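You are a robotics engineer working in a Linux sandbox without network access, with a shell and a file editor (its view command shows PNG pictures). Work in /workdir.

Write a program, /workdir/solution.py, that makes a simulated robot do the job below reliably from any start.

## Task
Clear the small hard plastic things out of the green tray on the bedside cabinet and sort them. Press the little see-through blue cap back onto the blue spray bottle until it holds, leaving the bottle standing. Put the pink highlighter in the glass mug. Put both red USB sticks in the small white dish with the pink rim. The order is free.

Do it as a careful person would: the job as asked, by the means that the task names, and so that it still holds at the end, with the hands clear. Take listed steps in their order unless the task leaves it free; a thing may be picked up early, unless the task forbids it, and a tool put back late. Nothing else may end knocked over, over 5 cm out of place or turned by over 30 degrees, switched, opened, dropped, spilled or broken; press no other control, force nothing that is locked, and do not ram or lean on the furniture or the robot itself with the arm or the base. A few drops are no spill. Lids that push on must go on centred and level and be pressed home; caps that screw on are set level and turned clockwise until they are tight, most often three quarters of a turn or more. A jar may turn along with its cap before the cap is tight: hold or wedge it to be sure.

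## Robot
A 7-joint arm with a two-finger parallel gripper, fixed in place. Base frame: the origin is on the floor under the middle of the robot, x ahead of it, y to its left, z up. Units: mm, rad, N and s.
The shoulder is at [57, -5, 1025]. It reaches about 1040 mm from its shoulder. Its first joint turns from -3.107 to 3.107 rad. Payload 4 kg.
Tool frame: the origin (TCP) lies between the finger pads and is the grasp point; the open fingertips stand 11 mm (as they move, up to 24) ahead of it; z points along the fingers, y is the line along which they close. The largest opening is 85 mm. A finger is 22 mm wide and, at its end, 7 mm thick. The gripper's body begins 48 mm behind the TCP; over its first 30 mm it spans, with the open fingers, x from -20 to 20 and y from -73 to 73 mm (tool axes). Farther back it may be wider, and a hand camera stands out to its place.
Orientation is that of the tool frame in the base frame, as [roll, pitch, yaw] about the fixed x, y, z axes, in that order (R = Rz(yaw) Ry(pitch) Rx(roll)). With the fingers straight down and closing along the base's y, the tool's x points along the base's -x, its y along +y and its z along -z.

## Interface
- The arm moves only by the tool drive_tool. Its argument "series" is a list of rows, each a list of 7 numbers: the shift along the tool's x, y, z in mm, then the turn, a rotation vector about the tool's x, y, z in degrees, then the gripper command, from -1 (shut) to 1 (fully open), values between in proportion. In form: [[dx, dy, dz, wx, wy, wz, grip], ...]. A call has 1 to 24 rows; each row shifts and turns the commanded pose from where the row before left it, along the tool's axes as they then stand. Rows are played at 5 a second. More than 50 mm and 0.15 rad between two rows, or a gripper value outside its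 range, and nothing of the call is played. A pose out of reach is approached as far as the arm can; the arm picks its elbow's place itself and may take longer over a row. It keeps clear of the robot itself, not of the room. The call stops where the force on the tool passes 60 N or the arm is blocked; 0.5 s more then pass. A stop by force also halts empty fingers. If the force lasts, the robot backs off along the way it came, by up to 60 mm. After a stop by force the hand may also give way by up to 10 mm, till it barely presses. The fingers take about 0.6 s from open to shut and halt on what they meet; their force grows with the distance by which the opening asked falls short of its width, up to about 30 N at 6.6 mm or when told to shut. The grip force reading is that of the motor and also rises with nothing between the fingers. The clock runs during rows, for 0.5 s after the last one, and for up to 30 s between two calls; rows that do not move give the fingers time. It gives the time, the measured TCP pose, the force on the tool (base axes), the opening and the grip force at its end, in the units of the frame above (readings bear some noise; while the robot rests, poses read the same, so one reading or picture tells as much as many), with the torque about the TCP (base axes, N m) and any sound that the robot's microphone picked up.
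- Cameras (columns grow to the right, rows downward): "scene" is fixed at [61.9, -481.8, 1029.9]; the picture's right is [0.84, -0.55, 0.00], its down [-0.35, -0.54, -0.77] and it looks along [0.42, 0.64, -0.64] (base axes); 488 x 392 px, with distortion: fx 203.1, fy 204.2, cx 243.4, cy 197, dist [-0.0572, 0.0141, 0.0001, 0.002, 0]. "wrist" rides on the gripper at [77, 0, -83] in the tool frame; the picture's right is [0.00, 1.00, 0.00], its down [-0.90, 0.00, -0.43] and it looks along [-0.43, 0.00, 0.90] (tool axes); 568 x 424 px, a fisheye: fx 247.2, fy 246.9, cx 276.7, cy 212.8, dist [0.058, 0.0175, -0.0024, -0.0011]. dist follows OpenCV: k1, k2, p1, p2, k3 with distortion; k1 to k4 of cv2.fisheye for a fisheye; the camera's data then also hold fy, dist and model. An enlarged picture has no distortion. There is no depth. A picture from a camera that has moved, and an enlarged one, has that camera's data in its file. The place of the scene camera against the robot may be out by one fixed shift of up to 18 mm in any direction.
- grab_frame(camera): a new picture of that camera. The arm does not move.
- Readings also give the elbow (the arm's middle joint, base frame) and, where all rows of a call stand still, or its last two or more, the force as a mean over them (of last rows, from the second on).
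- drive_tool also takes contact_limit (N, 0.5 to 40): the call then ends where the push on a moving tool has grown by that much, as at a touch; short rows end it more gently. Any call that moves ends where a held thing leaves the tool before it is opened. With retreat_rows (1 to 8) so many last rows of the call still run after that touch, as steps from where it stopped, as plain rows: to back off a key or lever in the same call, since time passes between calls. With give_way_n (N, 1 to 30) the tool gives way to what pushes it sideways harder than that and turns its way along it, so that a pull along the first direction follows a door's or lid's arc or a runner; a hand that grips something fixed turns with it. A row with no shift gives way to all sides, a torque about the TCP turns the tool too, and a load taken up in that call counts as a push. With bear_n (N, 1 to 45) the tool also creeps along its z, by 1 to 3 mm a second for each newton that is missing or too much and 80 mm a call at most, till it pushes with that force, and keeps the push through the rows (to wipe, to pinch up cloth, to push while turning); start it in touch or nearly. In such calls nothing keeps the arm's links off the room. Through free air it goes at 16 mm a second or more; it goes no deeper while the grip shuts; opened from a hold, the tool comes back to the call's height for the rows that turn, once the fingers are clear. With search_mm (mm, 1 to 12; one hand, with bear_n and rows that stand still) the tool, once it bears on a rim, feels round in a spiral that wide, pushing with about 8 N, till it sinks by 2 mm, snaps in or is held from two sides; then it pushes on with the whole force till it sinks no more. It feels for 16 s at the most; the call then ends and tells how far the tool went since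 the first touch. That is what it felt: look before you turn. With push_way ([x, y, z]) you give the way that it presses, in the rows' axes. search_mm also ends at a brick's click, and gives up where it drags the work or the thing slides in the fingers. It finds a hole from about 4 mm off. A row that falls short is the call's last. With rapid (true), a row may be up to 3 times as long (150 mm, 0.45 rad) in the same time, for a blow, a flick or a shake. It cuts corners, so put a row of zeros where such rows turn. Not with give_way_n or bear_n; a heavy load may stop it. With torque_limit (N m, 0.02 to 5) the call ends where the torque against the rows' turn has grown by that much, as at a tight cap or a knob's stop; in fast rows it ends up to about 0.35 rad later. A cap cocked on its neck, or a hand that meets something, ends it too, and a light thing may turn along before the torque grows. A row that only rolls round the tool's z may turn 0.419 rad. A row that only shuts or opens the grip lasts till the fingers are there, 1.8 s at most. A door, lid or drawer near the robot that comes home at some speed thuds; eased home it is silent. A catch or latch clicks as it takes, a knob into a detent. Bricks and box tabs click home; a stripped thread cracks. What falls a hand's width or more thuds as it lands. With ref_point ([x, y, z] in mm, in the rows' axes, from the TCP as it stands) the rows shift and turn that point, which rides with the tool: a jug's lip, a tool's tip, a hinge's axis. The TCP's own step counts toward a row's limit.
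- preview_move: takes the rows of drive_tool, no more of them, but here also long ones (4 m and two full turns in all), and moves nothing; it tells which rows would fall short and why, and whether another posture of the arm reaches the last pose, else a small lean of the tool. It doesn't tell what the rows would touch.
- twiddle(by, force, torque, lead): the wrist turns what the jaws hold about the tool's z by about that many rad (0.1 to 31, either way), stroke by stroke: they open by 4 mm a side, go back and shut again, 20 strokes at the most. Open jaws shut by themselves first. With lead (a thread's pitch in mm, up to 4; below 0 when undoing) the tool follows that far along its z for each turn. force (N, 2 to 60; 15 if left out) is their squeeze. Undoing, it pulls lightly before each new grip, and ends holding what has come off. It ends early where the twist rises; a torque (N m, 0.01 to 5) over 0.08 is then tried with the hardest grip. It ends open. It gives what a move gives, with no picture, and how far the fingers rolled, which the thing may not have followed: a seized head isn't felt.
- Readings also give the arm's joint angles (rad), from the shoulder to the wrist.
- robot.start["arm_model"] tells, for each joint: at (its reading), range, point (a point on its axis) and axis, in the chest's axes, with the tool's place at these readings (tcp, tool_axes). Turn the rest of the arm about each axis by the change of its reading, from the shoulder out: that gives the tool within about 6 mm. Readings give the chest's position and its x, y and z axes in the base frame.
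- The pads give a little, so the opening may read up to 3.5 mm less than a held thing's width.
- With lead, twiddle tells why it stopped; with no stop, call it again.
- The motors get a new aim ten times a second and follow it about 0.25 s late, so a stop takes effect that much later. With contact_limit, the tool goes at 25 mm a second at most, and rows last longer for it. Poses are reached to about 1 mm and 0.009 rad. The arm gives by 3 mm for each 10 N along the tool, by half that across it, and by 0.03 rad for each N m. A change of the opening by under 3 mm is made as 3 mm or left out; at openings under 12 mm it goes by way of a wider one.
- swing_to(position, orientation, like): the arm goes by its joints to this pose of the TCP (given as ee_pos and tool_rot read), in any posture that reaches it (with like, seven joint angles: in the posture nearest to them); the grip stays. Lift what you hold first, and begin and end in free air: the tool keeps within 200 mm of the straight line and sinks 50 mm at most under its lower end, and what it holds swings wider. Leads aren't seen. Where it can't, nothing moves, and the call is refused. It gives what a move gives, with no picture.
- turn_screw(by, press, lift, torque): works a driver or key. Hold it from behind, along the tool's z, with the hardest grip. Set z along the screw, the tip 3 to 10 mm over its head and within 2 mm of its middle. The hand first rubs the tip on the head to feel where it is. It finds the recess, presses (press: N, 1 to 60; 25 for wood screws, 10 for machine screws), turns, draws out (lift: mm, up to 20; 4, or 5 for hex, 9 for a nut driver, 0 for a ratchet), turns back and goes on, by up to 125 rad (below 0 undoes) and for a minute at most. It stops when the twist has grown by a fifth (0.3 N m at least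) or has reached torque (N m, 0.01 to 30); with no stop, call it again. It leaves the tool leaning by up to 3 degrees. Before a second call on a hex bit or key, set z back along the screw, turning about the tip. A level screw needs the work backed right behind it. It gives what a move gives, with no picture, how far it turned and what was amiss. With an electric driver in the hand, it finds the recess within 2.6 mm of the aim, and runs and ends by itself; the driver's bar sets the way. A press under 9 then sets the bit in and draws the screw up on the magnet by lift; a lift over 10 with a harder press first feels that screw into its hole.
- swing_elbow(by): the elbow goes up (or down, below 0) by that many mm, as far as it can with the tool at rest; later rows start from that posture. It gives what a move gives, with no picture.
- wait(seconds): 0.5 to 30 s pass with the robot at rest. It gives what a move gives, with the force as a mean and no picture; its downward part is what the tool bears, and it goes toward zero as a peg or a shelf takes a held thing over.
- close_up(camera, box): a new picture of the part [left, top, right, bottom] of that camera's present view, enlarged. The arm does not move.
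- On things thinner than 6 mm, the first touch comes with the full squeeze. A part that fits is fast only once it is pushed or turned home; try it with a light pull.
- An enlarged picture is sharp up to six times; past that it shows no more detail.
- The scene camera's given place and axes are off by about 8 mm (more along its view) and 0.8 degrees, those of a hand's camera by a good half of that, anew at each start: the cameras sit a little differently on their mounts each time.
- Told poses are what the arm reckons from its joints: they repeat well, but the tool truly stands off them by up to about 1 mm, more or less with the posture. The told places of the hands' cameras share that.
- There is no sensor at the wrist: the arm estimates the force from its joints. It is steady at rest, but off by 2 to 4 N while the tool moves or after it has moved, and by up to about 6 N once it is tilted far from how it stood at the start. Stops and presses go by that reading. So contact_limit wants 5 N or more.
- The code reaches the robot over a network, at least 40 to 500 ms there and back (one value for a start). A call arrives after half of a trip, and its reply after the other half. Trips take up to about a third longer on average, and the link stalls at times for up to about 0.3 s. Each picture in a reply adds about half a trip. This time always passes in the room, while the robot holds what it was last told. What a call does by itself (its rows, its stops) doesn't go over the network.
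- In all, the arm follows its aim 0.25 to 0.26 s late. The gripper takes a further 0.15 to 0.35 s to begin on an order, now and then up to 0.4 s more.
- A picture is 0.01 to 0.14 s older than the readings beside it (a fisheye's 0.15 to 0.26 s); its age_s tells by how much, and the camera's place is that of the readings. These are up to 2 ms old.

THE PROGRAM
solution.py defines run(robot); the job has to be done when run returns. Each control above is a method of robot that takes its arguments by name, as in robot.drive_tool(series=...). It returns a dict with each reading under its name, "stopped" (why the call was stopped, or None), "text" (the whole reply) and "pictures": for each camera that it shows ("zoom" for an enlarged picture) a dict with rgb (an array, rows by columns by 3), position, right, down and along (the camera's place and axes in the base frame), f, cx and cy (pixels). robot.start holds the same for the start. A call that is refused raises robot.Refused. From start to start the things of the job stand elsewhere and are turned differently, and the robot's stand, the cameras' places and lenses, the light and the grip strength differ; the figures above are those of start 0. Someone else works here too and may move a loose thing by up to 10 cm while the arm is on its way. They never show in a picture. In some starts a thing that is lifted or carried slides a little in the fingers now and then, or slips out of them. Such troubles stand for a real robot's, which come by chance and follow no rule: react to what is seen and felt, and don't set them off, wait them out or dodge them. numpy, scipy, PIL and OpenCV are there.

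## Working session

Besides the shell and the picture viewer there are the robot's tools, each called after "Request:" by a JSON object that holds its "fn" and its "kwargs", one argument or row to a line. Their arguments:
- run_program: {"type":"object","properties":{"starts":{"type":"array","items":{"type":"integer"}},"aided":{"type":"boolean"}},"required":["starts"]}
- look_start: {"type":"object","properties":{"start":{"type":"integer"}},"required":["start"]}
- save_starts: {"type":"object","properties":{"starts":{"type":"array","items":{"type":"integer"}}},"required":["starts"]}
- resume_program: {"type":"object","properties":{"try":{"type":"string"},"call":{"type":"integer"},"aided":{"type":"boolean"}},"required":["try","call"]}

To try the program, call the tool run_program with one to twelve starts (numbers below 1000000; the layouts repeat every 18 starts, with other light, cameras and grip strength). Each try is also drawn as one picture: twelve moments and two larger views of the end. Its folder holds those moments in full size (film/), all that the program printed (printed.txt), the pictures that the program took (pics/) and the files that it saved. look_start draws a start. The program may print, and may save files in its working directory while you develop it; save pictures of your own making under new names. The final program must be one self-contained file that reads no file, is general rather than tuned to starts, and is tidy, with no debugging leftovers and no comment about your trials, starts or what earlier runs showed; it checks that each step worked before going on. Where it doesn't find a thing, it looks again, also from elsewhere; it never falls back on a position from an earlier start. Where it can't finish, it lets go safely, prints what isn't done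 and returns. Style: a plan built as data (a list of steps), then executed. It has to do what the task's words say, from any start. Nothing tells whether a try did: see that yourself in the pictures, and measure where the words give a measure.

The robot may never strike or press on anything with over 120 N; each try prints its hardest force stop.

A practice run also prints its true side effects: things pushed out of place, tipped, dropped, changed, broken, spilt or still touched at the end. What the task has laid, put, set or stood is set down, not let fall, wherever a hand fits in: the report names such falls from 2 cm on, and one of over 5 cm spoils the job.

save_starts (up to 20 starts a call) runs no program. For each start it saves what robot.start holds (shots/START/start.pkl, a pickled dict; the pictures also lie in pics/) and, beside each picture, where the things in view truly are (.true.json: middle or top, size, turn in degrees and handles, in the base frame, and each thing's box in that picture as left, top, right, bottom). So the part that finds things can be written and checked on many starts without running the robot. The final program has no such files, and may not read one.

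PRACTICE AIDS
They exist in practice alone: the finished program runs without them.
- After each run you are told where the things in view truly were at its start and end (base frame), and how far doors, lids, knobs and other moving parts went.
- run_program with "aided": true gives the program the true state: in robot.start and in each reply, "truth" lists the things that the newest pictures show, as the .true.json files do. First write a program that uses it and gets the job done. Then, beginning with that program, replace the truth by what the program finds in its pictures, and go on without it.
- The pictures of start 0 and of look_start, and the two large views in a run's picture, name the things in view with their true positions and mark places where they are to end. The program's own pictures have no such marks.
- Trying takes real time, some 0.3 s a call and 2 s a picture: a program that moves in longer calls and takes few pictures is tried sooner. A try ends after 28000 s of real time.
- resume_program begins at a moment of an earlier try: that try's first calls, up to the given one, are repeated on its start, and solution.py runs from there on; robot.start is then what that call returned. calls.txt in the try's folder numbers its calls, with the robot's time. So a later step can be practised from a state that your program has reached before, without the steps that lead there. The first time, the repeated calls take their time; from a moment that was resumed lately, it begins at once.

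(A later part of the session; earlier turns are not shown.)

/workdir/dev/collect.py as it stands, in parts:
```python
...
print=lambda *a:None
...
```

Request:
{"fn": "run_program", "kwargs": {
  "starts": [1,2,3,4,5,6,7,9,10,11,12,17],
  "aided": true
}}

```text
start 1: the program ran to its end; ended at 160 s after 98 calls; force stops 0; side effects: blue spray/cap tipped; picture: runs/010_start1/film.png
truly, at the start (base frame, mm): blue spray bottle middle [710.0, 210.0, 555.0], turned 55.0 degrees; highlighter middle [697.0, -131.0, 484.0], turned -45.0 degrees; glass mug middle [763.0, 141.0, 516.0], turned 45.0 degrees; usb stick middle [693.0, -169.0, 480.0], turned -45.0 degrees; trinket dish middle [529.0, -10.0, 484.0], turned -138.0 degrees; usb stick middle [720.0, -114.0, 480.0], turned -45.0 degrees; blue spray button middle [710.0, 210.0, 650.0], slid to -0.0 (shut 0.0, open 5.0); lotion pump middle [673.0, 250.0, 613.0], slid to -0.0 (shut 0.0, open 6.0); bedside wide usb plug middle [648.0, 162.0, 486.0], turned -155.0 degrees; bedside charger middle [629.0, 203.0, 485.0], turned -155.0 degrees; lotion pump bottle middle [674.0, 250.0, 537.0], turned -115.0 degrees; bedside charging cable middle [717.0, 19.0, 474.0]
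truly, at the end (base frame, mm): blue spray bottle middle [710.0, 210.0, 555.0], turned 55.0 degrees; highlighter middle [758.0, 139.0, 536.0], turned -128.0 degrees; glass mug middle [763.0, 141.0, 516.0], turned 45.0 degrees; usb stick middle [538.0, 1.0, 484.0], turned -45.0 degrees; trinket dish middle [528.0, -7.0, 484.0], turned -139.0 degrees; usb stick middle [520.0, -17.0, 484.0], turned -47.0 degrees; blue spray button middle [710.0, 210.0, 650.0], slid to -0.0 (shut 0.0, open 5.0); lotion pump middle [673.0, 250.0, 613.0], slid to -0.0 (shut 0.0, open 6.0); hair tie crimp middle [843.0, 31.0, 532.0], turned -44.0 degrees; bedside charging cable middle [717.0, 19.0, 474.0]; hair tie middle [857.0, 18.0, 532.0]; bedside wide usb plug middle [648.0, 162.0, 486.0], turned -155.0 degrees; wipes lid middle [878.0, -1.0, 528.0], turned to -0.0 degrees (shut 0.0, open 150.0); clipper lever middle [807.0, -19.0, 480.0], turned to -0.0 degrees (shut 0.0, open 40.0); nail clipper middle [808.0, -19.0, 476.0], turned -42.0 degrees; small tray middle [714.0, -148.0, 484.0], turned -45.0 degrees
truly, parts that move: blue spray button slides from 0 (shut) to 5 (open) mm: -0 at the start, -0 to 5 on the way, -0 at the end; lotion pump slides from 0 (shut) to 6 (open) mm: -0 at the start, -0 to -0 on the way, -0 at the end; wipes lid turns from 0 (shut) to 150 (open) degrees: -0 at the start, -0 to -0 on the way, -0 at the end; clipper lever turns from 0 (shut) to 40 (open) degrees: -0 at the start, -0 to -0 on the way, -0 at the end; upper inner bedside drawer slides from 0 (shut) to 226 (open) mm: 0 at the start, 0 to 0 on the way, 0 at the end
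   penheld [28.17  0.04 43.16] 2 15.9
   mugnear [28.86 -0.53 43.5 ] 75 15.6
   mugover [28.64 -1.73 42.56] 76 15.6
   tip [-0.03 -0.53 -0.45]
   pen [ 8.79 11.79 20.  ] 66
   usbheld [ 2.1   0.77 23.97] 0 18.0
   dish [ 2.71 -0.26 23.58] 0 18.0
   usbheld [ 1.61  0.62 23.87] 0 18.0
   dish [ 1.83  0.69 24.53] 0 18.0
   capheld [-2.03 -1.44 18.77] 0 23.2
   capnear [-2.17 -1.02 19.12] 0 23.2
   caphover [] 9.3 [ 0.18  1.15 -0.14  1.2  -0.02  0.57 -2.57]
   press [ 5.28  1.02 13.8 ] [-1.7, 1.0, 10.6] []
   pull [ 3.68  0.82 17.8 ] [1.0, 1.0, 2.4] [710. 210. 556.] [714. 211. 670.]
elbow max y 188.9 min z 1012.1

start 2: the program ran to its end; ended at 141 s after 100 calls; force stops 0; side effects: none; picture: runs/010_start2/film.png
truly, at the start (base frame, mm): blue spray bottle middle [674.0, 245.0, 555.0], turned 55.0 degrees; highlighter middle [661.0, -95.0, 484.0], turned -45.0 degrees; glass mug middle [727.0, 176.0, 516.0], turned 45.0 degrees; usb stick middle [658.0, -134.0, 480.0], turned -45.0 degrees; trinket dish middle [432.0, 86.0, 484.0], turned -50.0 degrees; usb stick middle [685.0, -79.0, 480.0], turned -45.0 degrees; spray cap middle [718.0, -152.0, 489.0], turned -45.0 degrees; small tray middle [679.0, -113.0, 484.0], turned -45.0 degrees
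truly, at the end (base frame, mm): blue spray bottle middle [678.0, 244.0, 555.0], turned 55.0 degrees; highlighter middle [724.0, 173.0, 536.0], turned -131.0 degrees; glass mug middle [727.0, 176.0, 516.0], turned 45.0 degrees; usb stick middle [444.0, 97.0, 484.0], turned -47.0 degrees; trinket dish middle [434.0, 89.0, 484.0], turned -52.0 degrees; usb stick middle [425.0, 80.0, 486.0], turned -48.0 degrees; spray cap middle [678.0, 244.0, 649.0], turned -21.0 degrees; blue spray button middle [678.0, 244.0, 650.0], slid to -0.0 (shut 0.0, open 5.0); lotion pump middle [638.0, 286.0, 613.0], slid to -0.0 (shut 0.0, open 6.0); bedside charging cable middle [682.0, 55.0, 474.0]; hair tie crimp middle [808.0, 67.0, 532.0], turned -44.0 degrees; hair tie middle [822.0, 53.0, 532.0]; bedside wide usb plug middle [612.0, 198.0, 486.0], turned -155.0 degrees; wipes lid middle [843.0, 34.0, 528.0], turned to -0.0 degrees (shut 0.0, open 150.0); clipper lever middle [772.0, 16.0, 480.0], turned to -0.0 degrees (shut 0.0, open 40.0); nail clipper middle [772.0, 16.0, 476.0], turned -42.0 degrees
truly, parts that move: blue spray button slides from 0 (shut) to 5 (open) mm: -0 at the start, -0 to -0 on the way, -0 at the end; lotion pump slides from 0 (shut) to 6 (open) mm: -0 at the start, -0 to -0 on the way, -0 at the end; bedside socket switch turns from -5 (shut) to 5 (open) degrees: 5 at the start, 5 to 5 on the way, 5 at the end; wipes lid turns from 0 (shut) to 150 (open) degrees: -0 at the start, -0 to -0 on the way, -0 at the end; clipper lever turns from 0 (shut) to 40 (open) degrees: -0 at the start, -0 to -0 on the way, -0 at the end; upper inner bedside drawer slides from 0 (shut) to 226 (open) mm: 0 at the start, 0 to 0 on the way, 0 at the end
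   penheld [28.53 -0.91 43.22] 2 16.1
   mugnear [27.6  -1.21 42.64] 75 15.7
   mugover [27.87 -0.81 42.42] 75 15.7
   tip [ 1.77  0.67 -1.85]
   pen [10.79 10.79 20.  ] 65
   usbheld [ 2.    0.79 23.55] 0 17.8
   dish [ 2.96 -0.11 24.67] 0 17.8
   usbheld [ 1.59  0.23 23.85] 0 17.8
   dish [ 2.37  0.12 24.61] 0 17.8
   capheld [-0.72 -0.99 17.88] 0 23.1
   capnear [-0.6  -0.66 18.18] 0 23.1
   press [ 3.86  1.39 -4.1 ] [1.0, -1.8, 13.4] ['heard: snap']
   pull [ 0.66  0.89 -1.6 ] [1.8, -0.7, -0.5] [677. 244. 558.] [676. 245. 651.]
elbow max y 263.1 min z 999.1

start 3: the program ran to its end; ended at 143 s after 89 calls; force stops 0; side effects: none; picture: runs/010_start3/film.png
truly, at the start (base frame, mm): blue spray bottle middle [710.0, 280.0, 555.0], turned 55.0 degrees; highlighter middle [697.0, -60.0, 484.0], turned -45.0 degrees; glass mug middle [763.0, 211.0, 516.0], turned 45.0 degrees; usb stick middle [693.0, -99.0, 480.0], turned -45.0 degrees; trinket dish middle [528.0, 124.0, 484.0], turned 157.0 degrees; usb stick middle [720.0, -44.0, 480.0], turned -45.0 degrees
truly, at the end (base frame, mm): blue spray bottle middle [710.0, 280.0, 555.0], turned 55.0 degrees; highlighter middle [759.0, 209.0, 536.0], turned -131.0 degrees; glass mug middle [763.0, 211.0, 516.0], turned 45.0 degrees; usb stick middle [519.0, 115.0, 484.0], turned -46.0 degrees; trinket dish middle [527.0, 124.0, 484.0], turned 158.0 degrees; usb stick middle [720.0, -44.0, 480.0], turned -45.0 degrees; spray cap middle [710.0, 280.0, 652.0], turned -23.0 degrees; blue spray button middle [710.0, 280.0, 650.0], slid to -0.0 (shut 0.0, open 5.0); lotion pump middle [673.0, 321.0, 613.0], slid to -0.0 (shut 0.0, open 6.0); bedside charging cable middle [717.0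, 90.0, 474.0]; hair tie crimp middle [843.0, 102.0, 532.0], turned -44.0 degrees; hair tie middle [857.0, 89.0, 532.0]; bedside wide usb plug middle [648.0, 233.0, 486.0], turned -155.0 degrees; wipes lid middle [878.0, 70.0, 528.0], turned to -0.0 degrees (shut 0.0, open 150.0); clipper lever middle [807.0, 52.0, 480.0], turned to -0.0 degrees (shut 0.0, open 40.0); nail clipper middle [808.0, 51.0, 476.0], turned -42.0 degrees
truly, parts that move: blue spray button slides from 0 (shut) to 5 (open) mm: -0 at the start, -0 to -0 on the way, -0 at the end; lotion pump slides from 0 (shut) to 6 (open) mm: -0 at the start, -0 to -0 on the way, -0 at the end; bedside socket switch turns from -5 (shut) to 5 (open) degrees: 5 at the start, 5 to 5 on the way, 5 at the end; wipes lid turns from 0 (shut) to 150 (open) degrees: -0 at the start, -0 to -0 on the way, -0 at the end; clipper lever turns from 0 (shut) to 40 (open) degrees: -0 at the start, -0 to -0 on the way, -0 at the end; upper inner bedside drawer slides from 0 (shut) to 226 (open) mm: 0 at the start, 0 to 0 on the way, 0 at the end
   penheld [27.39 -0.51 42.47] 1 15.6
   mugnear [27.71  0.28 43.49] 75 15.6
   mugover [27.06 -0.05 42.65] 75 15.6
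   tip [ 1.57  0.57 -1.85]
   pen [ 9.79 11.79 20.  ] 66
LOST usb stick near [688.  -94.  548.5] [([649.0, -59.0, 480.0], 0, -46.0), ([720.0, -44.0, 480.0], 0, -45.0)]
   usbheld [ 2.83 -0.15 23.92] 0 18.0
   dish [ 2.34 -0.42 24.84] 0 18.0
   capheld [-0.31 -0.02 19.42] 1 23.2
   capnear [ 0.87 -0.89 19.77] 0 23.2
   press [ 3.2   1.52 -0.4 ] [-0.2, -0.5, 11.4] []
   pull [-0.2  -0.18  1.2 ] [2.6, -0.9, -0.7] [710. 280. 556.] [710. 279. 654.]
elbow max y 229.9 min z 1017.0

start 4: the program ran to its end; ended at 171 s after 94 calls; force stops 0; side effects: none; picture: runs/010_start4/film.png
truly, at the start (base frame, mm): blue spray bottle middle [639.0, 280.0, 555.0], turned 55.0 degrees; highlighter middle [626.0, -60.0, 484.0], turned -45.0 degrees; glass mug middle [692.0, 211.0, 516.0], turned 45.0 degrees; usb stick middle [622.0, -99.0, 480.0], turned -45.0 degrees; trinket dish middle [421.0, 141.0, 484.0], turned 148.0 degrees; usb stick middle [649.0, -44.0, 480.0], turned -45.0 degrees; lotion pump middle [602.0, 321.0, 613.0], slid to -0.0 (shut 0.0, open 6.0); bedside wide usb plug middle [577.0, 233.0, 486.0], turned -155.0 degrees; bedside charger middle [558.0, 274.0, 485.0], turned -155.0 degrees; lotion pump bottle middle [603.0, 321.0, 537.0], turned -115.0 degrees; bedside charging cable middle [647.0, 90.0, 474.0]
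truly, at the end (base frame, mm): blue spray bottle middle [640.0, 281.0, 555.0], turned 55.0 degrees; highlighter middle [689.0, 208.0, 536.0], turned -136.0 degrees; glass mug middle [692.0, 211.0, 516.0], turned 45.0 degrees; usb stick middle [433.0, 152.0, 486.0], turned -44.0 degrees; trinket dish middle [421.0, 144.0, 484.0], turned 147.0 degrees; usb stick middle [413.0, 135.0, 484.0], turned -44.0 degrees; spray cap middle [640.0, 281.0, 649.0], turned -24.0 degrees; blue spray button middle [640.0, 281.0, 650.0], slid to -0.0 (shut 0.0, open 5.0); lotion pump middle [602.0, 321.0, 613.0], slid to -0.0 (shut 0.0, open 6.0); bedside charging cable middle [647.0, 90.0, 474.0]; hair tie crimp middle [772.0, 102.0, 532.0], turned -44.0 degrees; hair tie middle [786.0, 89.0, 532.0]; bedside wide usb plug middle [577.0, 233.0, 486.0], turned -155.0 degrees; wipes lid middle [808.0, 70.0, 528.0], turned to -0.0 degrees (shut 0.0, open 150.0); clipper lever middle [736.0, 52.0, 480.0], turned to -0.0 degrees (shut 0.0, open 40.0); nail clipper middle [737.0, 51.0, 476.0], turned -42.0 degrees
truly, parts that move: lotion pump slides from 0 (shut) to 6 (open) mm: -0 at the start, -0 to -0 on the way, -0 at the end; bedside socket switch turns from -5 (shut) to 5 (open) degrees: 5 at the start, 5 to 5 on the way, 5 at the end; blue spray button slides from 0 (shut) to 5 (open) mm: -0 at the start, -0 to -0 on the way, -0 at the end; wipes lid turns from 0 (shut) to 150 (open) degrees: -0 at the start, -0 to -0 on the way, -0 at the end; clipper lever turns from 0 (shut) to 40 (open) degrees: -0 at the start, -0 to -0 on the way, -0 at the end; upper inner bedside drawer slides from 0 (shut) to 226 (open) mm: 0 at the start, 0 to 0 on the way, 0 at the end
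   penheld [27.91  0.26 42.73] 2 15.9
   mugnear [28.6   0.67 44.39] 76 15.6
   mugover [28.17  0.16 43.59] 76 15.6
   tip [0.57 0.17 0.05]
   pen [10.79 10.79 20.  ] 65
   usbheld [ 0.66 -0.33 25.3 ] 0 18.0
   dish [ 1.97 -0.44 24.25] 0 18.0
   usbheld [ 1.51  0.19 24.36] 1 18.0
   dish [ 1.99  0.07 24.37] 1 18.0
   capheld [-2.27 -0.45 19.35] 1 23.2
   capnear [-1.43 -0.34 19.11] 0 23.2
   press [ 3.87  1.92 -3.7 ] [-2.2, 1.9, 12.6] ['heard: snap']
   pull [ 1.17  0.62 -0.8 ] [0.2, 2.7, -1.8] [640. 280. 559.] [640. 280. 652.]
elbow max y 316.2 min z 993.9

start 5: the program ran to its end; ended at 173 s after 94 calls; force stops 0; side effects: none; picture: runs/010_start5/film.png
truly, at the start (base frame, mm): blue spray bottle middle [639.0, 210.0, 555.0], turned 55.0 degrees; highlighter middle [626.0, -131.0, 484.0], turned -45.0 degrees; glass mug middle [692.0, 141.0, 516.0], turned 45.0 degrees; usb stick middle [622.0, -169.0, 480.0], turned -45.0 degrees; trinket dish middle [448.0, 24.0, 484.0], turned -94.0 degrees; usb stick middle [649.0, -114.0, 480.0], turned -45.0 degrees; blue spray button middle [639.0, 210.0, 650.0], slid to -0.0 (shut 0.0, open 5.0); lotion pump middle [602.0, 250.0, 613.0], slid to -0.0 (shut 0.0, open 6.0); bedside socket switch middle [444.0, 422.0, 1046.0], turned to 5.0 degrees (shut -5.0, open 5.0); lotion pump bottle middle [603.0, 250.0, 537.0], turned -115.0 degrees; bedside wide usb plug middle [577.0, 162.0, 486.0], turned -155.0 degrees; bedside charger middle [558.0, 203.0, 485.0], turned -155.0 degrees; bedside charging cable middle [647.0, 19.0, 474.0]
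truly, at the end (base frame, mm): blue spray bottle middle [639.0, 210.0, 555.0], turned 55.0 degrees; highlighter middle [691.0, 139.0, 537.0], turned -133.0 degrees; glass mug middle [692.0, 141.0, 516.0], turned 45.0 degrees; usb stick middle [459.0, 34.0, 484.0], turned -47.0 degrees; trinket dish middle [450.0, 27.0, 484.0], turned -93.0 degrees; usb stick middle [442.0, 17.0, 485.0], turned -44.0 degrees; spray cap middle [640.0, 211.0, 652.0], turned -20.0 degrees; blue spray button middle [639.0, 210.0, 650.0], slid to -0.0 (shut 0.0, open 5.0); lotion pump middle [602.0, 250.0, 613.0], slid to -0.0 (shut 0.0, open 6.0); bedside charging cable middle [647.0, 19.0, 474.0]; hair tie crimp middle [772.0, 31.0, 532.0], turned -44.0 degrees; hair tie middle [786.0, 18.0, 532.0]; bedside wide usb plug middle [577.0, 162.0, 486.0], turned -155.0 degrees; wipes lid middle [808.0, -1.0, 528.0], turned to -0.0 degrees (shut 0.0, open 150.0); clipper lever middle [736.0, -19.0, 480.0], turned to -0.0 degrees (shut 0.0, open 40.0); nail clipper middle [737.0, -20.0, 476.0], turned -42.0 degrees
truly, parts that move: blue spray button slides from 0 (shut) to 5 (open) mm: -0 at the start, -0 to -0 on the way, -0 at the end; lotion pump slides from 0 (shut) to 6 (open) mm: -0 at the start, -0 to -0 on the way, -0 at the end; bedside socket switch turns from -5 (shut) to 5 (open) degrees: 5 at the start, 5 to 5 on the way, 5 at the end; wipes lid turns from 0 (shut) to 150 (open) degrees: -0 at the start, -0 to -0 on the way, -0 at the end; clipper lever turns from 0 (shut) to 40 (open) degrees: -0 at the start, -0 to -0 on the way, -0 at the end; upper inner bedside drawer slides from 0 (shut) to 226 (open) mm: 0 at the start, 0 to 0 on the way, 0 at the end
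   penheld [27.17 -0.57 42.28] 1 15.5
   mugnear [25.08 -1.24 45.18] 79 15.5
   mugover [25.25 -1.4  45.02] 79 15.5
   tip [ 0.27  0.07 -0.95]
   pen [12.79 11.79 21.  ] 69
   usbheld [ 2.41 -0.17 24.55] 0 18.1
   dish [ 2.42 -0.67 24.14] 0 18.1
   usbheld [ 2.06  0.32 24.48] 0 18.1
   dish [ 2.47 -0.6  25.16] 0 18.1
   capheld [-1.63 -1.39 17.97] 1 23.2
   capnear [-0.01 -1.15 19.46] 0 23.2
   press [ 3.68  1.76 -0.2 ] [-2.1, -2.0, 12.9] []
   pull [0.38 0.36 3.1 ] [-0.1, 0.3, -0.9] [639. 210. 556.] [640. 211. 656.]
elbow max y 235.0 min z 985.9

start 6: the program ran to its end; ended at 124 s after 94 calls; force stops 0; side effects: none; picture: runs/010_start6/film.png
truly, at the start (base frame, mm): blue spray bottle middle [724.0, 207.0, 555.0], turned -131.0 degrees; highlighter middle [697.0, -131.0, 484.0], turned -45.0 degrees; glass mug middle [762.0, 141.0, 516.0], turned -135.0 degrees; usb stick middle [693.0, -169.0, 480.0], turned -45.0 degrees; trinket dish middle [500.0, 56.0, 484.0], turned -143.0 degrees; usb stick middle [720.0, -114.0, 480.0], turned -45.0 degrees; blue spray button middle [724.0, 207.0, 650.0], slid to -0.0 (shut 0.0, open 5.0); lotion pump middle [673.0, 250.0, 613.0], slid to -0.0 (shut 0.0, open 6.0); bedside wide usb plug middle [648.0, 162.0, 486.0], turned -155.0 degrees; bedside charger middle [629.0, 203.0, 485.0], turned -155.0 degrees; lotion pump bottle middle [674.0, 250.0, 537.0], turned -115.0 degrees; bedside charging cable middle [717.0, 19.0, 474.0]; bedside socket switch middle [515.0, 422.0, 1046.0], turned to 5.0 degrees (shut -5.0, open 5.0)
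truly, at the end (base frame, mm): blue spray bottle middle [724.0, 207.0, 555.0], turned -131.0 degrees; highlighter middle [785.0, 163.0, 537.0], turned -138.0 degrees; glass mug middle [762.0, 141.0, 516.0], turned -135.0 degrees; usb stick middle [511.0, 67.0, 486.0], turned -45.0 degrees; trinket dish middle [500.0, 58.0, 484.0], turned -144.0 degrees; usb stick middle [492.0, 49.0, 484.0], turned -47.0 degrees; spray cap middle [725.0, 207.0, 652.0], turned -21.0 degrees; blue spray button middle [724.0, 207.0, 650.0], slid to -0.0 (shut 0.0, open 5.0); lotion pump middle [673.0, 250.0, 613.0], slid to -0.0 (shut 0.0, open 6.0); bedside charging cable middle [717.0, 19.0, 474.0]; hair tie crimp middle [843.0, 31.0, 532.0], turned -44.0 degrees; hair tie middle [857.0, 18.0, 532.0]; bedside wide usb plug middle [648.0, 162.0, 486.0], turned -155.0 degrees; wipes lid middle [878.0, -1.0, 528.0], turned to -0.0 degrees (shut 0.0, open 150.0); clipper lever middle [807.0, -19.0, 480.0], turned to -0.0 degrees (shut 0.0, open 40.0); nail clipper middle [808.0, -19.0, 476.0], turned -42.0 degrees
truly, parts that move: blue spray button slides from 0 (shut) to 5 (open) mm: -0 at the start, -0 to -0 on the way, -0 at the end; lotion pump slides from 0 (shut) to 6 (open) mm: -0 at the start, -0 to -0 on the way, -0 at the end; bedside socket switch turns from -5 (shut) to 5 (open) degrees: 5 at the start, 5 to 5 on the way, 5 at the end; wipes lid turns from 0 (shut) to 150 (open) degrees: -0 at the start, -0 to -0 on the way, -0 at the end; clipper lever turns from 0 (shut) to 40 (open) degrees: -0 at the start, -0 to -0 on the way, -0 at the end; upper inner bedside drawer slides from 0 (shut) to 226 (open) mm: 0 at the start, 0 to 0 on the way, 0 at the end
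   penheld [26.53  0.32 43.62] 1 16.1
   mugnear [25.82 -0.67 43.58] 75 16.1
   mugover [25.44 -0.17 43.96] 75 16.1
   tip [ 0.4  -0.2  -2.25]
   pen [ 9.21  8.21 21.  ] 68
   usbheld [ 2.56 -0.56 23.98] 0 18.0
   dish [ 2.83 -1.04 23.66] 0 18.0
   usbheld [ 1.94  0.03 24.5 ] 0 18.0
   dish [ 1.92 -0.56 24.13] 0 18.0
   capheld [-1.5  -0.48 19.14] 0 23.1
   capnear [-0.69 -0.67 19.54] 0 23.1
   press [3.45 1.32 0.  ] [-2.9, -0.2, 12.3] []
   pull [0.25 0.12 2.6 ] [-1.0, 0.5, -1.3] [724. 207. 556.] [725. 207. 655.]
elbow max y 189.9 min z 1006.0

start 7: the program ran to its end; ended at 132 s after 94 calls; force stops 0; side effects: none; picture: runs/010_start7/film.png
truly, at the start (base frame, mm): blue spray bottle middle [675.0, 245.0, 555.0], turned 55.0 degrees; highlighter middle [661.0, -95.0, 484.0], turned -45.0 degrees; glass mug middle [727.0, 176.0, 516.0], turned 45.0 degrees; usb stick middle [658.0, -134.0, 480.0], turned -45.0 degrees; trinket dish middle [489.0, 76.0, 484.0], turned 111.0 degrees; usb stick middle [684.0, -79.0, 480.0], turned -45.0 degrees; small tray middle [679.0, -113.0, 484.0], turned -45.0 degrees; spray cap middle [718.0, -152.0, 489.0], turned -45.0 degrees; bedside phone plug middle [751.0, -62.0, 475.0], turned 45.0 degrees; bedside charging cable middle [682.0, 55.0, 474.0]; hair tie middle [822.0, 53.0, 532.0]; blue spray button middle [675.0, 245.0, 650.0], slid to -0.0 (shut 0.0, open 5.0); clipper lever middle [772.0, 16.0, 480.0], turned to -0.0 degrees (shut 0.0, open 40.0); nail clipper middle [772.0, 16.0, 476.0], turned -42.0 degrees; wipes lid middle [843.0, 34.0, 528.0], turned to -0.0 degrees (shut 0.0, open 150.0); wet wipes pack middle [844.0, 35.0, 499.0], turned -43.0 degrees
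truly, at the end (base frame, mm): blue spray bottle middle [679.0, 248.0, 555.0], turned 55.0 degrees; highlighter middle [725.0, 174.0, 537.0], turned -136.0 degrees; glass mug middle [727.0, 176.0, 516.0], turned 45.0 degrees; usb stick middle [500.0, 87.0, 484.0], turned -45.0 degrees; trinket dish middle [490.0, 79.0, 484.0], turned 111.0 degrees; usb stick middle [481.0, 70.0, 484.0], turned -46.0 degrees; spray cap middle [679.0, 248.0, 649.0], turned -26.0 degrees; blue spray button middle [679.0, 248.0, 650.0], slid to -0.0 (shut 0.0, open 5.0); lotion pump middle [638.0, 285.0, 613.0], slid to -0.0 (shut 0.0, open 6.0); bedside charging cable middle [682.0, 55.0, 474.0]; hair tie crimp middle [808.0, 66.0, 532.0], turned -44.0 degrees; hair tie middle [822.0, 53.0, 532.0]; bedside wide usb plug middle [612.0, 197.0, 486.0], turned -155.0 degrees; wipes lid middle [843.0, 34.0, 528.0], turned to -0.0 degrees (shut 0.0, open 150.0); clipper lever middle [772.0, 16.0, 480.0], turned to -0.0 degrees (shut 0.0, open 40.0); nail clipper middle [772.0, 16.0, 476.0], turned -42.0 degrees
truly, parts that move: blue spray button slides from 0 (shut) to 5 (open) mm: -0 at the start, -0 to -0 on the way, -0 at the end; clipper lever turns from 0 (shut) to 40 (open) degrees: -0 at the start, -0 to -0 on the way, -0 at the end; wipes lid turns from 0 (shut) to 150 (open) degrees: -0 at the start, -0 to -0 on the way, -0 at the end; lotion pump slides from 0 (shut) to 6 (open) mm: -0 at the start, -0 to -0 on the way, -0 at the end; bedside socket switch turns from -5 (shut) to 5 (open) degrees: 5 at the start, 5 to 5 on the way, 5 at the end; upper inner bedside drawer slides from 0 (shut) to 226 (open) mm: 0 at the start, 0 to 0 on the way, 0 at the end
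   penheld [27.61  0.48 42.42] 1 15.5
   mugnear [26.7  -0.22 44.04] 77 15.5
   mugover [27.65 -0.33 44.43] 77 15.5
   tip [ 0.77  0.17 -0.15]
   pen [11.79 11.79 21.  ] 67
   usbheld [ 1.79  0.44 26.86] 0 18.2
   dish [ 2.    0.03 26.1 ] 0 18.2
   usbheld [ 2.75  0.56 24.17] 0 18.2
   dish [ 1.92 -0.29 25.85] 0 18.2
   capheld [-0.65 -0.23 17.97] 1 23.1
   capnear [ 0.09 -0.15 16.67] 2 23.1
   press [ 2.85  1.04 -5.4 ] [-1.6, 0.4, 12.0] ['heard: snap']
   pull [ 0.05  0.24 -3.2 ] [1.1, 0.5, -2.2] [676. 247. 558.] [674. 245. 651.]
elbow max y 240.0 min z 1002.0

start 9: the program ran to its end; ended at 126 s after 94 calls; force stops 0; side effects: none; picture: runs/010_start9/film.png
truly, at the start (base frame, mm): blue spray bottle middle [556.0, 168.0, 555.0], turned -44.0 degrees; highlighter middle [732.0, -95.0, 484.0], turned -45.0 degrees; glass mug middle [798.0, 176.0, 516.0], turned 45.0 degrees; usb stick middle [728.0, -134.0, 480.0], turned -45.0 degrees; trinket dish middle [593.0, 7.0, 484.0], turned -153.0 degrees; usb stick middle [755.0, -79.0, 480.0], turned -45.0 degrees; blue spray button middle [556.0, 168.0, 650.0], slid to -0.0 (shut 0.0, open 5.0)
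truly, at the end (base frame, mm): blue spray bottle middle [557.0, 168.0, 555.0], turned -44.0 degrees; highlighter middle [793.0, 174.0, 536.0], turned -129.0 degrees; glass mug middle [798.0, 176.0, 516.0], turned 45.0 degrees; usb stick middle [606.0, 17.0, 487.0], turned -50.0 degrees; trinket dish middle [592.0, 8.0, 484.0], turned -154.0 degrees; usb stick middle [585.0, 0.0, 484.0], turned -47.0 degrees; spray cap middle [557.0, 168.0, 652.0], turned -24.0 degrees; blue spray button middle [557.0, 168.0, 650.0], slid to -0.0 (shut 0.0, open 5.0); lotion pump middle [708.0, 286.0, 613.0], slid to -0.0 (shut 0.0, open 6.0); bedside charging cable middle [753.0, 55.0, 474.0]; hair tie crimp middle [878.0, 67.0, 532.0], turned -44.0 degrees; hair tie middle [893.0, 53.0, 532.0]; bedside wide usb plug middle [683.0, 198.0, 486.0], turned -155.0 degrees; wipes lid middle [914.0, 34.0, 528.0], turned to -0.0 degrees (shut 0.0, open 150.0); clipper lever middle [842.0, 16.0, 480.0], turned to -0.0 degrees (shut 0.0, open 40.0); nail clipper middle [843.0, 16.0, 476.0], turned -42.0 degrees
truly, parts that move: blue spray button slides from 0 (shut) to 5 (open) mm: -0 at the start, -0 to -0 on the way, -0 at the end; lotion pump slides from 0 (shut) to 6 (open) mm: -0 at the start, -0 to -0 on the way, -0 at the end; bedside socket switch turns from -5 (shut) to 5 (open) degrees: 5 at the start, 5 to 5 on the way, 5 at the end; wipes lid turns from 0 (shut) to 150 (open) degrees: -0 at the start, -0 to -0 on the way, -0 at the end; clipper lever turns from 0 (shut) to 40 (open) degrees: -0 at the start, -0 to -0 on the way, -0 at the end; upper inner bedside drawer slides from 0 (shut) to 226 (open) mm: 0 at the start, 0 to 0 on the way, 0 at the end
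   penheld [27.73  0.21 43.11] 1 15.5
   mugnear [27.92  0.28 43.07] 75 15.5
   mugover [28.67 -0.24 42.89] 75 15.5
   tip [ 1.77  1.07 -1.75]
   pen [ 8.79 11.79 20.  ] 65
   usbheld [ 2.38  0.18 24.8 ] 1 18.2
   dish [ 2.52 -0.28 24.79] 0 18.2
   usbheld [ 1.27  0.24 23.79] 0 18.2
   dish [ 0.96 -0.01 24.12] 0 18.2
   capheld [-1.69  0.23 19.27] 0 23.1
   capnear [-1.89 -0.52 19.02] 0 23.1
   press [ 1.43  0.52 -0.5 ] [-1.8, -1.0, 11.8] []
   pull [-0.17  0.02  4.  ] [1.0, -1.5, -0.3] [557. 168. 555.] [557. 168. 657.]
elbow max y 180.0 min z 993.0

start 10: the program ran to its end; ended at 134 s after 103 calls; force stops 0; side effects: none; picture: runs/010_start10/film.png
truly, at the start (base frame, mm): blue spray bottle middle [639.0, 210.0, 555.0], turned 55.0 degrees; highlighter middle [626.0, -131.0, 484.0], turned -45.0 degrees; glass mug middle [685.0, 120.0, 516.0], turned 135.0 degrees; usb stick middle [622.0, -169.0, 480.0], turned -45.0 degrees; trinket dish middle [465.0, 14.0, 484.0], turned 32.0 degrees; usb stick middle [649.0, -114.0, 480.0], turned -45.0 degrees; small tray middle [644.0, -148.0, 484.0], turned -45.0 degrees; spray cap middle [682.0, -187.0, 489.0], turned -45.0 degrees
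truly, at the end (base frame, mm): blue spray bottle middle [639.0, 211.0, 555.0], turned 55.0 degrees; highlighter middle [708.0, 117.0, 536.0], turned -133.0 degrees; glass mug middle [685.0, 120.0, 516.0], turned 135.0 degrees; usb stick middle [479.0, 25.0, 488.0], turned -47.0 degrees; trinket dish middle [464.0, 14.0, 484.0], turned 32.0 degrees; usb stick middle [456.0, 5.0, 484.0], turned -46.0 degrees; spray cap middle [639.0, 211.0, 649.0], turned -21.0 degrees; blue spray button middle [639.0, 211.0, 650.0], slid to -0.0 (shut 0.0, open 5.0); lotion pump middle [602.0, 250.0, 613.0], slid to -0.0 (shut 0.0, open 6.0); bedside charging cable middle [647.0, 19.0, 474.0]; hair tie crimp middle [772.0, 31.0, 532.0], turned -44.0 degrees; hair tie middle [786.0, 18.0, 532.0]; bedside wide usb plug middle [577.0, 162.0, 486.0], turned -155.0 degrees; wipes lid middle [808.0, -1.0, 528.0], turned to -0.0 degrees (shut 0.0, open 150.0); clipper lever middle [736.0, -19.0, 480.0], turned to -0.0 degrees (shut 0.0, open 40.0); nail clipper middle [737.0, -20.0, 476.0], turned -42.0 degrees
truly, parts that move: blue spray button slides from 0 (shut) to 5 (open) mm: -0 at the start, -0 to 5 on the way, -0 at the end; lotion pump slides from 0 (shut) to 6 (open) mm: -0 at the start, -0 to -0 on the way, -0 at the end; bedside socket switch turns from -5 (shut) to 5 (open) degrees: 5 at the start, 5 to 5 on the way, 5 at the end; wipes lid turns from 0 (shut) to 150 (open) degrees: -0 at the start, -0 to -0 on the way, -0 at the end; clipper lever turns from 0 (shut) to 40 (open) degrees: -0 at the start, -0 to -0 on the way, -0 at the end; upper inner bedside drawer slides from 0 (shut) to 226 (open) mm: 0 at the start, 0 to 0 on the way, 0 at the end; lower inner bedside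 drawer slides from 0 (shut) to 226 (open) mm: 0 at the start, 0 to 0 on the way, 0 at the end
   penheld [27.39 -0.71 42.88] 1 15.6
   mugnear [27.29  0.08 43.6 ] 75 15.6
   mugover [26.84 -0.18 43.38] 75 15.6
   tip [ 0.1  -0.03 -1.85]
   pen [ 9.21 10.79 20.  ] 66
   usbheld [ 2.15  0.3  24.06] 0 18.0
   dish [ 2.51 -0.61 24.06] 0 18.0
   usbheld [ 1.22 -0.35 23.68] 0 18.0
   dish [ 1.2  -0.22 23.89] 0 18.0
   capheld [-2.59 -0.88 18.71] 0 23.2
   capnear [-1.94 -0.06 18.83] 0 23.2
   press [ 4.69  2.5  -4.  ] [-1.3, 0.9, 13.2] ['heard: snap']
   pull [ 2.29  1.3  -0.5 ] [0.8, 1.4, -1.0] [641. 212. 559.] [641. 212. 652.]
   cappull [] 4.1 [ 0.18  0.97 -0.17  1.52  0.03  0.42 -2.64]
elbow max y 233.9 min z 988.9

start 11: the program ran to its end; ended at 112 s after 94 calls; force stops 0; side effects: none; picture: runs/010_start11/film.png
truly, at the start (base frame, mm): blue spray bottle middle [710.0, 280.0, 555.0], turned 55.0 degrees; highlighter middle [697.0, -60.0, 484.0], turned -45.0 degrees; glass mug middle [763.0, 211.0, 516.0], turned 45.0 degrees; usb stick middle [693.0, -99.0, 480.0], turned -45.0 degrees; trinket dish middle [544.0, 49.0, 484.0], turned 45.0 degrees; usb stick middle [720.0, -44.0, 480.0], turned -45.0 degrees; spray cap middle [753.0, -117.0, 489.0], turned -45.0 degrees; small tray middle [714.0, -78.0, 484.0], turned -45.0 degrees; bedside phone plug middle [786.0, -27.0, 475.0], turned 45.0 degrees
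truly, at the end (base frame, mm): blue spray bottle middle [710.0, 280.0, 555.0], turned 55.0 degrees; highlighter middle [759.0, 208.0, 536.0], turned -135.0 degrees; glass mug middle [763.0, 211.0, 516.0], turned 45.0 degrees; usb stick middle [554.0, 61.0, 484.0], turned -45.0 degrees; trinket dish middle [544.0, 53.0, 484.0], turned 45.0 degrees; usb stick middle [536.0, 43.0, 484.0], turned -45.0 degrees; spray cap middle [711.0, 280.0, 652.0], turned -20.0 degrees; blue spray button middle [710.0, 280.0, 650.0], slid to -0.0 (shut 0.0, open 5.0); lotion pump middle [673.0, 321.0, 613.0], slid to -0.0 (shut 0.0, open 6.0); bedside charging cable middle [717.0, 90.0, 474.0]; hair tie crimp middle [843.0, 102.0, 532.0], turned -44.0 degrees; hair tie middle [857.0, 88.0, 532.0]; bedside wide usb plug middle [648.0, 233.0, 486.0], turned -155.0 degrees; wipes lid middle [878.0, 69.0, 528.0], turned to -0.0 degrees (shut 0.0, open 150.0); clipper lever middle [807.0, 51.0, 480.0], turned to -0.0 degrees (shut 0.0, open 40.0); nail clipper middle [808.0, 51.0, 476.0], turned -42.0 degrees
truly, parts that move: blue spray button slides from 0 (shut) to 5 (open) mm: -0 at the start, -0 to -0 on the way, -0 at the end; lotion pump slides from 0 (shut) to 6 (open) mm: -0 at the start, -0 to -0 on the way, -0 at the end; wipes lid turns from 0 (shut) to 150 (open) degrees: -0 at the start, -0 to -0 on the way, -0 at the end; clipper lever turns from 0 (shut) to 40 (open) degrees: -0 at the start, -0 to -0 on the way, -0 at the end; upper inner bedside drawer slides from 0 (shut) to 226 (open) mm: 0 at the start, 0 to 0 on the way, 0 at the end
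   penheld [27.68 -0.1  43.07] 1 15.7
   mugnear [27.8   1.04 42.94] 75 15.7
   mugover [28.1  -0.15 42.64] 75 15.7
   tip [ 0.87 -0.33 -1.55]
   pen [ 9.79 10.79 20.  ] 65
   usbheld [ 1.14  0.34 24.19] 1 18.0
   dish [ 1.52 -0.09 24.3 ] 1 18.0
   usbheld [ 1.48  0.17 22.87] 1 18.0
   dish [ 1.84  0.11 23.91] 1 18.0
   capheld [-0.82  0.12 18.98] 0 23.2
   capnear [-0.8   0.56 19.68] 0 23.2
   press [5.07 2.15 0.3 ] [-2.0, -1.2, 12.0] []
   pull [1.57 0.45 3.  ] [-0.1, 0.8, -0.2] [710. 280. 556.] [711. 281. 655.]
elbow max y 237.1 min z 1017.0

start 12: the program ran to its end; ended at 123 s after 82 calls; force stops 0; side effects: none; picture: runs/010_start12/film.png
truly, at the start (base frame, mm): blue spray bottle middle [639.0, 280.0, 555.0], turned 55.0 degrees; highlighter middle [626.0, -60.0, 484.0], turned -45.0 degrees; glass mug middle [692.0, 211.0, 516.0], turned 45.0 degrees; usb stick middle [622.0, -99.0, 480.0], turned -45.0 degrees; trinket dish middle [463.0, 98.0, 484.0], turned -55.0 degrees; usb stick middle [649.0, -44.0, 480.0], turned -45.0 degrees; blue spray button middle [639.0, 280.0, 650.0], slid to -0.0 (shut 0.0, open 5.0); lotion pump middle [602.0, 321.0, 613.0], slid to -0.0 (shut 0.0, open 6.0); bedside socket switch middle [444.0, 493.0, 1046.0], turned to 5.0 degrees (shut -5.0, open 5.0); lotion pump bottle middle [603.0, 321.0, 537.0], turned -115.0 degrees; bedside charger middle [558.0, 274.0, 485.0], turned -155.0 degrees; bedside wide usb plug middle [577.0, 233.0, 486.0], turned -155.0 degrees
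truly, at the end (base frame, mm): blue spray bottle middle [639.0, 280.0, 555.0], turned 55.0 degrees; highlighter middle [631.0, -62.0, 484.0], turned -40.0 degrees; glass mug middle [692.0, 211.0, 516.0], turned 45.0 degrees; usb stick middle [455.0, 87.0, 489.0], turned -34.0 degrees; trinket dish middle [462.0, 98.0, 484.0], turned -57.0 degrees; usb stick middle [679.0, -50.0, 480.0], turned -47.0 degrees; spray cap middle [640.0, 279.0, 652.0], turned -24.0 degrees; blue spray button middle [639.0, 280.0, 650.0], slid to -0.0 (shut 0.0, open 5.0); lotion pump middle [602.0, 321.0, 613.0], slid to -0.0 (shut 0.0, open 6.0); bedside charging cable middle [647.0, 90.0, 474.0]; hair tie crimp middle [772.0, 102.0, 532.0], turned -44.0 degrees; hair tie middle [786.0, 89.0, 532.0]; bedside wide usb plug middle [577.0, 233.0, 486.0], turned -155.0 degrees; wipes lid middle [808.0, 70.0, 528.0], turned to -0.0 degrees (shut 0.0, open 150.0); clipper lever middle [736.0, 52.0, 480.0], turned to -0.0 degrees (shut 0.0, open 40.0); nail clipper middle [737.0, 51.0, 476.0], turned -42.0 degrees
truly, parts that move: blue spray button slides from 0 (shut) to 5 (open) mm: -0 at the start, -0 to -0 on the way, -0 at the end; lotion pump slides from 0 (shut) to 6 (open) mm: -0 at the start, -0 to -0 on the way, -0 at the end; bedside socket switch turns from -5 (shut) to 5 (open) degrees: 5 at the start, 5 to 5 on the way, 5 at the end; wipes lid turns from 0 (shut) to 150 (open) degrees: -0 at the start, -0 to -0 on the way, -0 at the end; clipper lever turns from 0 (shut) to 40 (open) degrees: -0 at the start, -0 to -0 on the way, -0 at the end; upper inner bedside drawer slides from 0 (shut) to 226 (open) mm: 0 at the start, 0 to 0 on the way, 0 at the end
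   pen ['stopped in row 3: the held thing left the tool; the commanded pose is '] 0.6 [ 0.74  1.53  0.71  1.77  0.49 -0.21 -2.  ]
LOST highlighter near [592.4 -26.7 544.6] [([623.0, -57.0, 484.0], 0, -43.0)]
   usbheld [-0.6  -0.47 29.92] 1 17.5
   usbheld ['stopped in row 3: the held thing left the tool; the commanded pose is '] 176.5 [ 0.11  1.24  0.12  1.69  0.52  0.09 -1.39]
LOST usb stick near [571.  -30.4 550.4] [([591.0, -74.0, 485.0], 90, -30.0), ([679.0, -50.0, 480.0], 0, -47.0)]
   usbheld [ 2.03 -0.95 18.93] 90 8.9
   dish [ 2.53 -0.39 19.77] 90 8.9
   capheld [ 2.36 -0.12 29.1 ] 1 23.5
   capnear [ 2.52  0.75 28.52] 1 23.5
   press [ 3.07  1.82 -0.3 ] [-1.8, -0.7, 12.5] []
   pull [0.57 0.22 2.6 ] [0.2, -0.4, -0.5] [639. 280. 555.] [640. 280. 655.]
elbow max y 281.9 min z 995.1

start 17: the program ran to its end; ended at 167 s after 94 calls; force stops 0; side effects: none; picture: runs/010_start17/film.png
truly, at the start (base frame, mm): blue spray bottle middle [674.0, 245.0, 555.0], turned 55.0 degrees; highlighter middle [661.0, -95.0, 484.0], turned -45.0 degrees; glass mug middle [735.0, 168.0, 516.0], turned -44.0 degrees; usb stick middle [658.0, -134.0, 480.0], turned -45.0 degrees; trinket dish middle [472.0, 94.0, 484.0], turned -7.0 degrees; usb stick middle [685.0, -79.0, 480.0], turned -45.0 degrees; blue spray button middle [674.0, 245.0, 650.0], slid to -0.0 (shut 0.0, open 5.0); lotion pump middle [638.0, 286.0, 613.0], slid to -0.0 (shut 0.0, open 6.0); lotion pump bottle middle [638.0, 285.0, 537.0], turned -115.0 degrees; bedside charger middle [593.0, 239.0, 485.0], turned -155.0 degrees; bedside wide usb plug middle [612.0, 198.0, 486.0], turned -155.0 degrees; bedside socket switch middle [479.0, 458.0, 1046.0], turned to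 5.0 degrees (shut -5.0, open 5.0); bedside charging cable middle [682.0, 55.0, 474.0]
truly, at the end (base frame, mm): blue spray bottle middle [675.0, 245.0, 555.0], turned 55.0 degrees; highlighter middle [732.0, 191.0, 537.0], turned -138.0 degrees; glass mug middle [735.0, 168.0, 516.0], turned -44.0 degrees; usb stick middle [483.0, 105.0, 484.0], turned -46.0 degrees; trinket dish middle [473.0, 97.0, 484.0], turned -10.0 degrees; usb stick middle [464.0, 88.0, 484.0], turned -46.0 degrees; spray cap middle [674.0, 245.0, 652.0], turned -20.0 degrees; blue spray button middle [675.0, 245.0, 650.0], slid to -0.0 (shut 0.0, open 5.0); lotion pump middle [638.0, 286.0, 613.0], slid to -0.0 (shut 0.0, open 6.0); bedside charging cable middle [682.0, 55.0, 474.0]; hair tie crimp middle [808.0, 67.0, 532.0], turned -44.0 degrees; hair tie middle [822.0, 53.0, 532.0]; bedside wide usb plug middle [612.0, 198.0, 486.0], turned -155.0 degrees; wipes lid middle [843.0, 34.0, 528.0], turned to -0.0 degrees (shut 0.0, open 150.0); clipper lever middle [772.0, 16.0, 480.0], turned to -0.0 degrees (shut 0.0, open 40.0); nail clipper middle [772.0, 16.0, 476.0], turned -42.0 degrees
truly, parts that move: blue spray button slides from 0 (shut) to 5 (open) mm: -0 at the start, -0 to -0 on the way, -0 at the end; lotion pump slides from 0 (shut) to 6 (open) mm: -0 at the start, -0 to -0 on the way, -0 at the end; bedside socket switch turns from -5 (shut) to 5 (open) degrees: 5 at the start, 5 to 5 on the way, 5 at the end; wipes lid turns from 0 (shut) to 150 (open) degrees: -0 at the start, -0 to -0 on the way, -0 at the end; clipper lever turns from 0 (shut) to 40 (open) degrees: -0 at the start, -0 to -0 on the way, -0 at the end; upper inner bedside drawer slides from 0 (shut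) to 226 (open) mm: 0 at the start, 0 to 0 on the way, 0 at the end
   penheld [28.43 -0.21 43.48] 1 15.6
   mugnear [27.13 -0.07 44.05] 77 15.6
   mugover [26.98 -0.26 44.5 ] 77 15.6
   tip [ 0.61  0.24 -0.25]
   pen [11.03  9.45 21.  ] 67
   usbheld [ 1.83  0.41 25.34] 0 18.0
   dish [ 2.03 -0.22 24.53] 0 18.0
   usbheld [ 1.52  0.21 23.95] 0 18.0
   dish [ 1.16 -0.28 24.88] 0 18.0
   capheld [-1.39 -0.01 19.62] 0 23.2
   capnear [-0.96 -1.05 19.83] 0 23.2
   press [ 2.91  1.13 -0.3 ] [-2.8, -1.3, 11.8] []
   pull [ 0.01 -0.37  2.9 ] [-1.1, 0.9, -1.2] [675. 245. 556.] [674. 245. 655.]
elbow max y 238.0 min z 1005.0
```

```bash
cd /workdir; cat > dev/show.py <<'EOF'
import pickle,sys,numpy as np
from scipy.spatial.transform import Rotation as Ro
np.set_printoptions(precision=2,suppress=True,linewidth=200)
L=pickle.load(open(sys.argv[1]+'/log.pkl','rb'))
for i,l in enumerate(L):
    if len(sys.argv)>2 and not l['tag'].startswith(sys.argv[2]): continue
    r=l['r']; print(i,l['tag'],r['clock'],r['ee_pos'],r['tool_rot'],np.array(r['joint angles']),r['wrist_force'],r['elbow'])
EOF
python3 dev/show.py runs/010_start1 cap; python3 dev/show.py runs/010_start10 cap | tail -8;  python3 dev/show.py runs/010_start5 cap | tail -8; tail -22 runs/010_start1/calls.txt | tr '\n' ';'
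```

```text
23 cap 115.2 [733.3, -151.2, 567.2] [-3.138, 0.264, -2.789] [-0.35  1.4  -0.14  1.02 -0.04  0.52 -2.41] [1.3, 0.8, 0.6] [447.1, -148.9, 1098.0]
24 cap 117.1 [747.9, -189.7, 567.0] [-3.14, 0.264, -2.789] [-0.4   1.45 -0.15  0.86 -0.05  0.63 -2.36] [0.6, 0.9, -0.6] [442.9, -165.9, 1074.9]
25 capheld 124.6 [747.1, -189.0, 551.6] [3.142, 0.262, -2.789] [-0.4   1.49 -0.16  0.84 -0.02  0.63 -2.37] [0.8, 1.9, 0.3] [443.7, -169.1, 1061.8]
26 capnear 129.9 [673.3, 173.7, 699.9] [-3.141, 0.263, -2.351] [ 0.11  1.05 -0.18  1.38  0.01  0.49 -2.54] [0.3, 0.5, 0.5] [424.0, 34.1, 1233.0]
27 capzoom 129.9 [673.3, 173.7, 699.9] [-3.141, 0.263, -2.351] [ 0.11  1.05 -0.18  1.38  0.01  0.49 -2.54] [0.3, 0.5, 0.5] [424.0, 34.1, 1233.0]
28 caphover 133.5 [705.1, 205.5, 696.7] [-3.14, 0.255, -2.361] [ 0.18  1.12 -0.14  1.2  -0.01  0.6  -2.58] [0.2, 1.5, 0.4] [433.9, 61.9, 1207.2]
29 caplow 142.8 [706.9, 206.4, 683.6] [3.141, 0.269, -2.36] [ 0.18  1.15 -0.14  1.2  -0.02  0.57 -2.57] [0.2, 0.6, 13.0] [437.7, 61.9, 1197.7]
30 captouch 144.8 [709.1, 206.6, 687.5] [-3.14, 0.269, -2.356] [ 0.18  1.14 -0.14  1.19 -0.02  0.58 -2.56] [-1.5, 1.3, 5.8] [437.9, 62.2, 1200.0]
31 cappress 148.1 [710.2, 207.0, 684.3] [-3.138, 0.272, -2.356] [ 0.18  1.15 -0.14  1.19 -0.02  0.57 -2.56] [-1.7, 1.0, 10.6] [439.0, 62.1, 1197.1]
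32 cappull 150.7 [708.6, 206.8, 688.3] [-3.138, 0.269, -2.356] [ 0.18  1.14 -0.13  1.2  -0.03  0.58 -2.56] [1.0, 1.0, 2.4] [435.8, 64.1, 1201.8]
33 capdone 156.0 [704.2, 205.9, 720.7] [-3.142, 0.263, -2.358] [ 0.18  1.08 -0.13  1.22 -0.04  0.63 -2.56] [0.3, 1.8, 0.9] [424.9, 62.8, 1224.9]
26 capnear 107.4 [602.2, 174.3, 699.7] [-3.14, 0.26, -2.354] [ 0.11  0.96 -0.21  1.66  0.1   0.3  -2.66] [1.6, 0.3, 3.2] [404.0, 31.0, 1266.1]
27 capzoom 107.4 [602.2, 174.3, 699.7] [-3.14, 0.26, -2.354] [ 0.11  0.96 -0.21  1.66  0.1   0.3  -2.66] [1.6, 0.3, 3.2] [404.0, 31.0, 1266.1]
28 caphover 110.1 [634.0, 205.7, 696.0] [-3.14, 0.264, -2.356] [ 0.17  1.02 -0.19  1.51  0.08  0.39 -2.68] [0.6, 0.6, 0.8] [413.0, 54.9, 1246.1]
29 caplow 114.2 [632.6, 205.3, 673.2] [3.135, 0.255, -2.358] [ 0.17  1.06 -0.18  1.5   0.07  0.37 -2.66] [1.0, 1.6, 0.7] [423.0, 57.0, 1230.0]
30 captouch 116.3 [636.1, 207.0, 670.0] [3.138, 0.265, -2.358] [ 0.17  1.07 -0.18  1.49  0.06  0.36 -2.65] [1.1, 2.4, 1.4] [424.8, 57.8, 1226.9]
31 cappress 119.2 [638.7, 208.3, 666.2] [3.14, 0.27, -2.356] [ 0.17  1.08 -0.18  1.48  0.06  0.35 -2.65] [-1.3, 0.9, 13.2] [427.0, 57.9, 1223.1]
32 cappull 121.2 [636.3, 207.1, 669.7] [3.138, 0.265, -2.358] [ 0.17  1.07 -0.18  1.49  0.05  0.36 -2.65] [0.8, 1.4, -1.0] [425.1, 59.1, 1226.9]
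33 capdone 131.2 [632.3, 206.0, 716.5] [-3.136, 0.262, -2.355] [ 0.18  0.97 -0.17  1.52  0.03  0.42 -2.64] [0.4, 0.5, 0.8] [402.9, 59.0, 1261.9]
26 capnear 143.8 [602.6, 174.3, 700.8] [-3.138, 0.26, -2.353] [ 0.1   0.96 -0.22  1.66  0.14  0.31 -2.69] [-0.1, -0.3, -0.1] [403.8, 28.1, 1265.0]
27 capzoom 143.8 [602.6, 174.3, 700.8] [-3.138, 0.26, -2.353] [ 0.1   0.96 -0.22  1.66  0.14  0.31 -2.69] [-0.1, -0.3, -0.1] [403.8, 28.1, 1265.0]
28 caphover 148.1 [633.4, 206.0, 695.3] [3.137, 0.265, -2.356] [ 0.15  1.02 -0.22  1.51  0.12  0.39 -2.7 ] [-1.6, -0.1, 0.2] [416.0, 48.0, 1245.0]
29 caplow 152.5 [634.3, 205.7, 674.7] [-3.138, 0.264, -2.363] [ 0.17  1.06 -0.19  1.51  0.11  0.35 -2.71] [0.6, -0.1, -0.4] [422.1, 55.9, 1231.2]
30 captouch 155.3 [634.5, 206.9, 669.9] [-3.138, 0.263, -2.355] [ 0.17  1.07 -0.2   1.5   0.11  0.35 -2.7 ] [0.0, -0.5, 1.1] [425.2, 55.9, 1227.1]
31 cappress 159.3 [637.7, 208.0, 669.7] [-3.135, 0.272, -2.353] [ 0.17  1.07 -0.19  1.5   0.11  0.34 -2.69] [-2.1, -2.0, 12.9] [425.1, 56.9, 1225.9]
32 cappull 162.2 [634.4, 206.6, 673.0] [-3.136, 0.263, -2.354] [ 0.17  1.06 -0.19  1.5   0.1   0.35 -2.69] [-0.1, 0.3, -0.9] [422.9, 58.0, 1230.1]
33 capdone 168.4 [634.1, 207.2, 719.6] [3.14, 0.262, -2.355] [ 0.17  0.98 -0.19  1.51  0.07  0.44 -2.67] [1.7, -1.4, -0.5] [404.1, 53.0, 1261.9]
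77 132.3 s drive_tool;78 133.5 s drive_tool;79 133.9 s close_up;80 135.8 s drive_tool;81 137.1 s drive_tool;82 138.5 s drive_tool;83 139.9 s drive_tool;84 141.3 s drive_tool;85 142.8 s drive_tool;86 143.1 s close_up;87 144.8 s drive_tool;88 145.1 s close_up;89 148.1 s drive_tool;90 148.5 s close_up;91 150.7 s drive_tool;92 151.0 s close_up;93 153.0 s drive_tool;94 154.7 s drive_tool;95 156.0 s drive_tool;96 156.4 s close_up;97 159.0 s drive_tool;98 159.3 s close_up;
```

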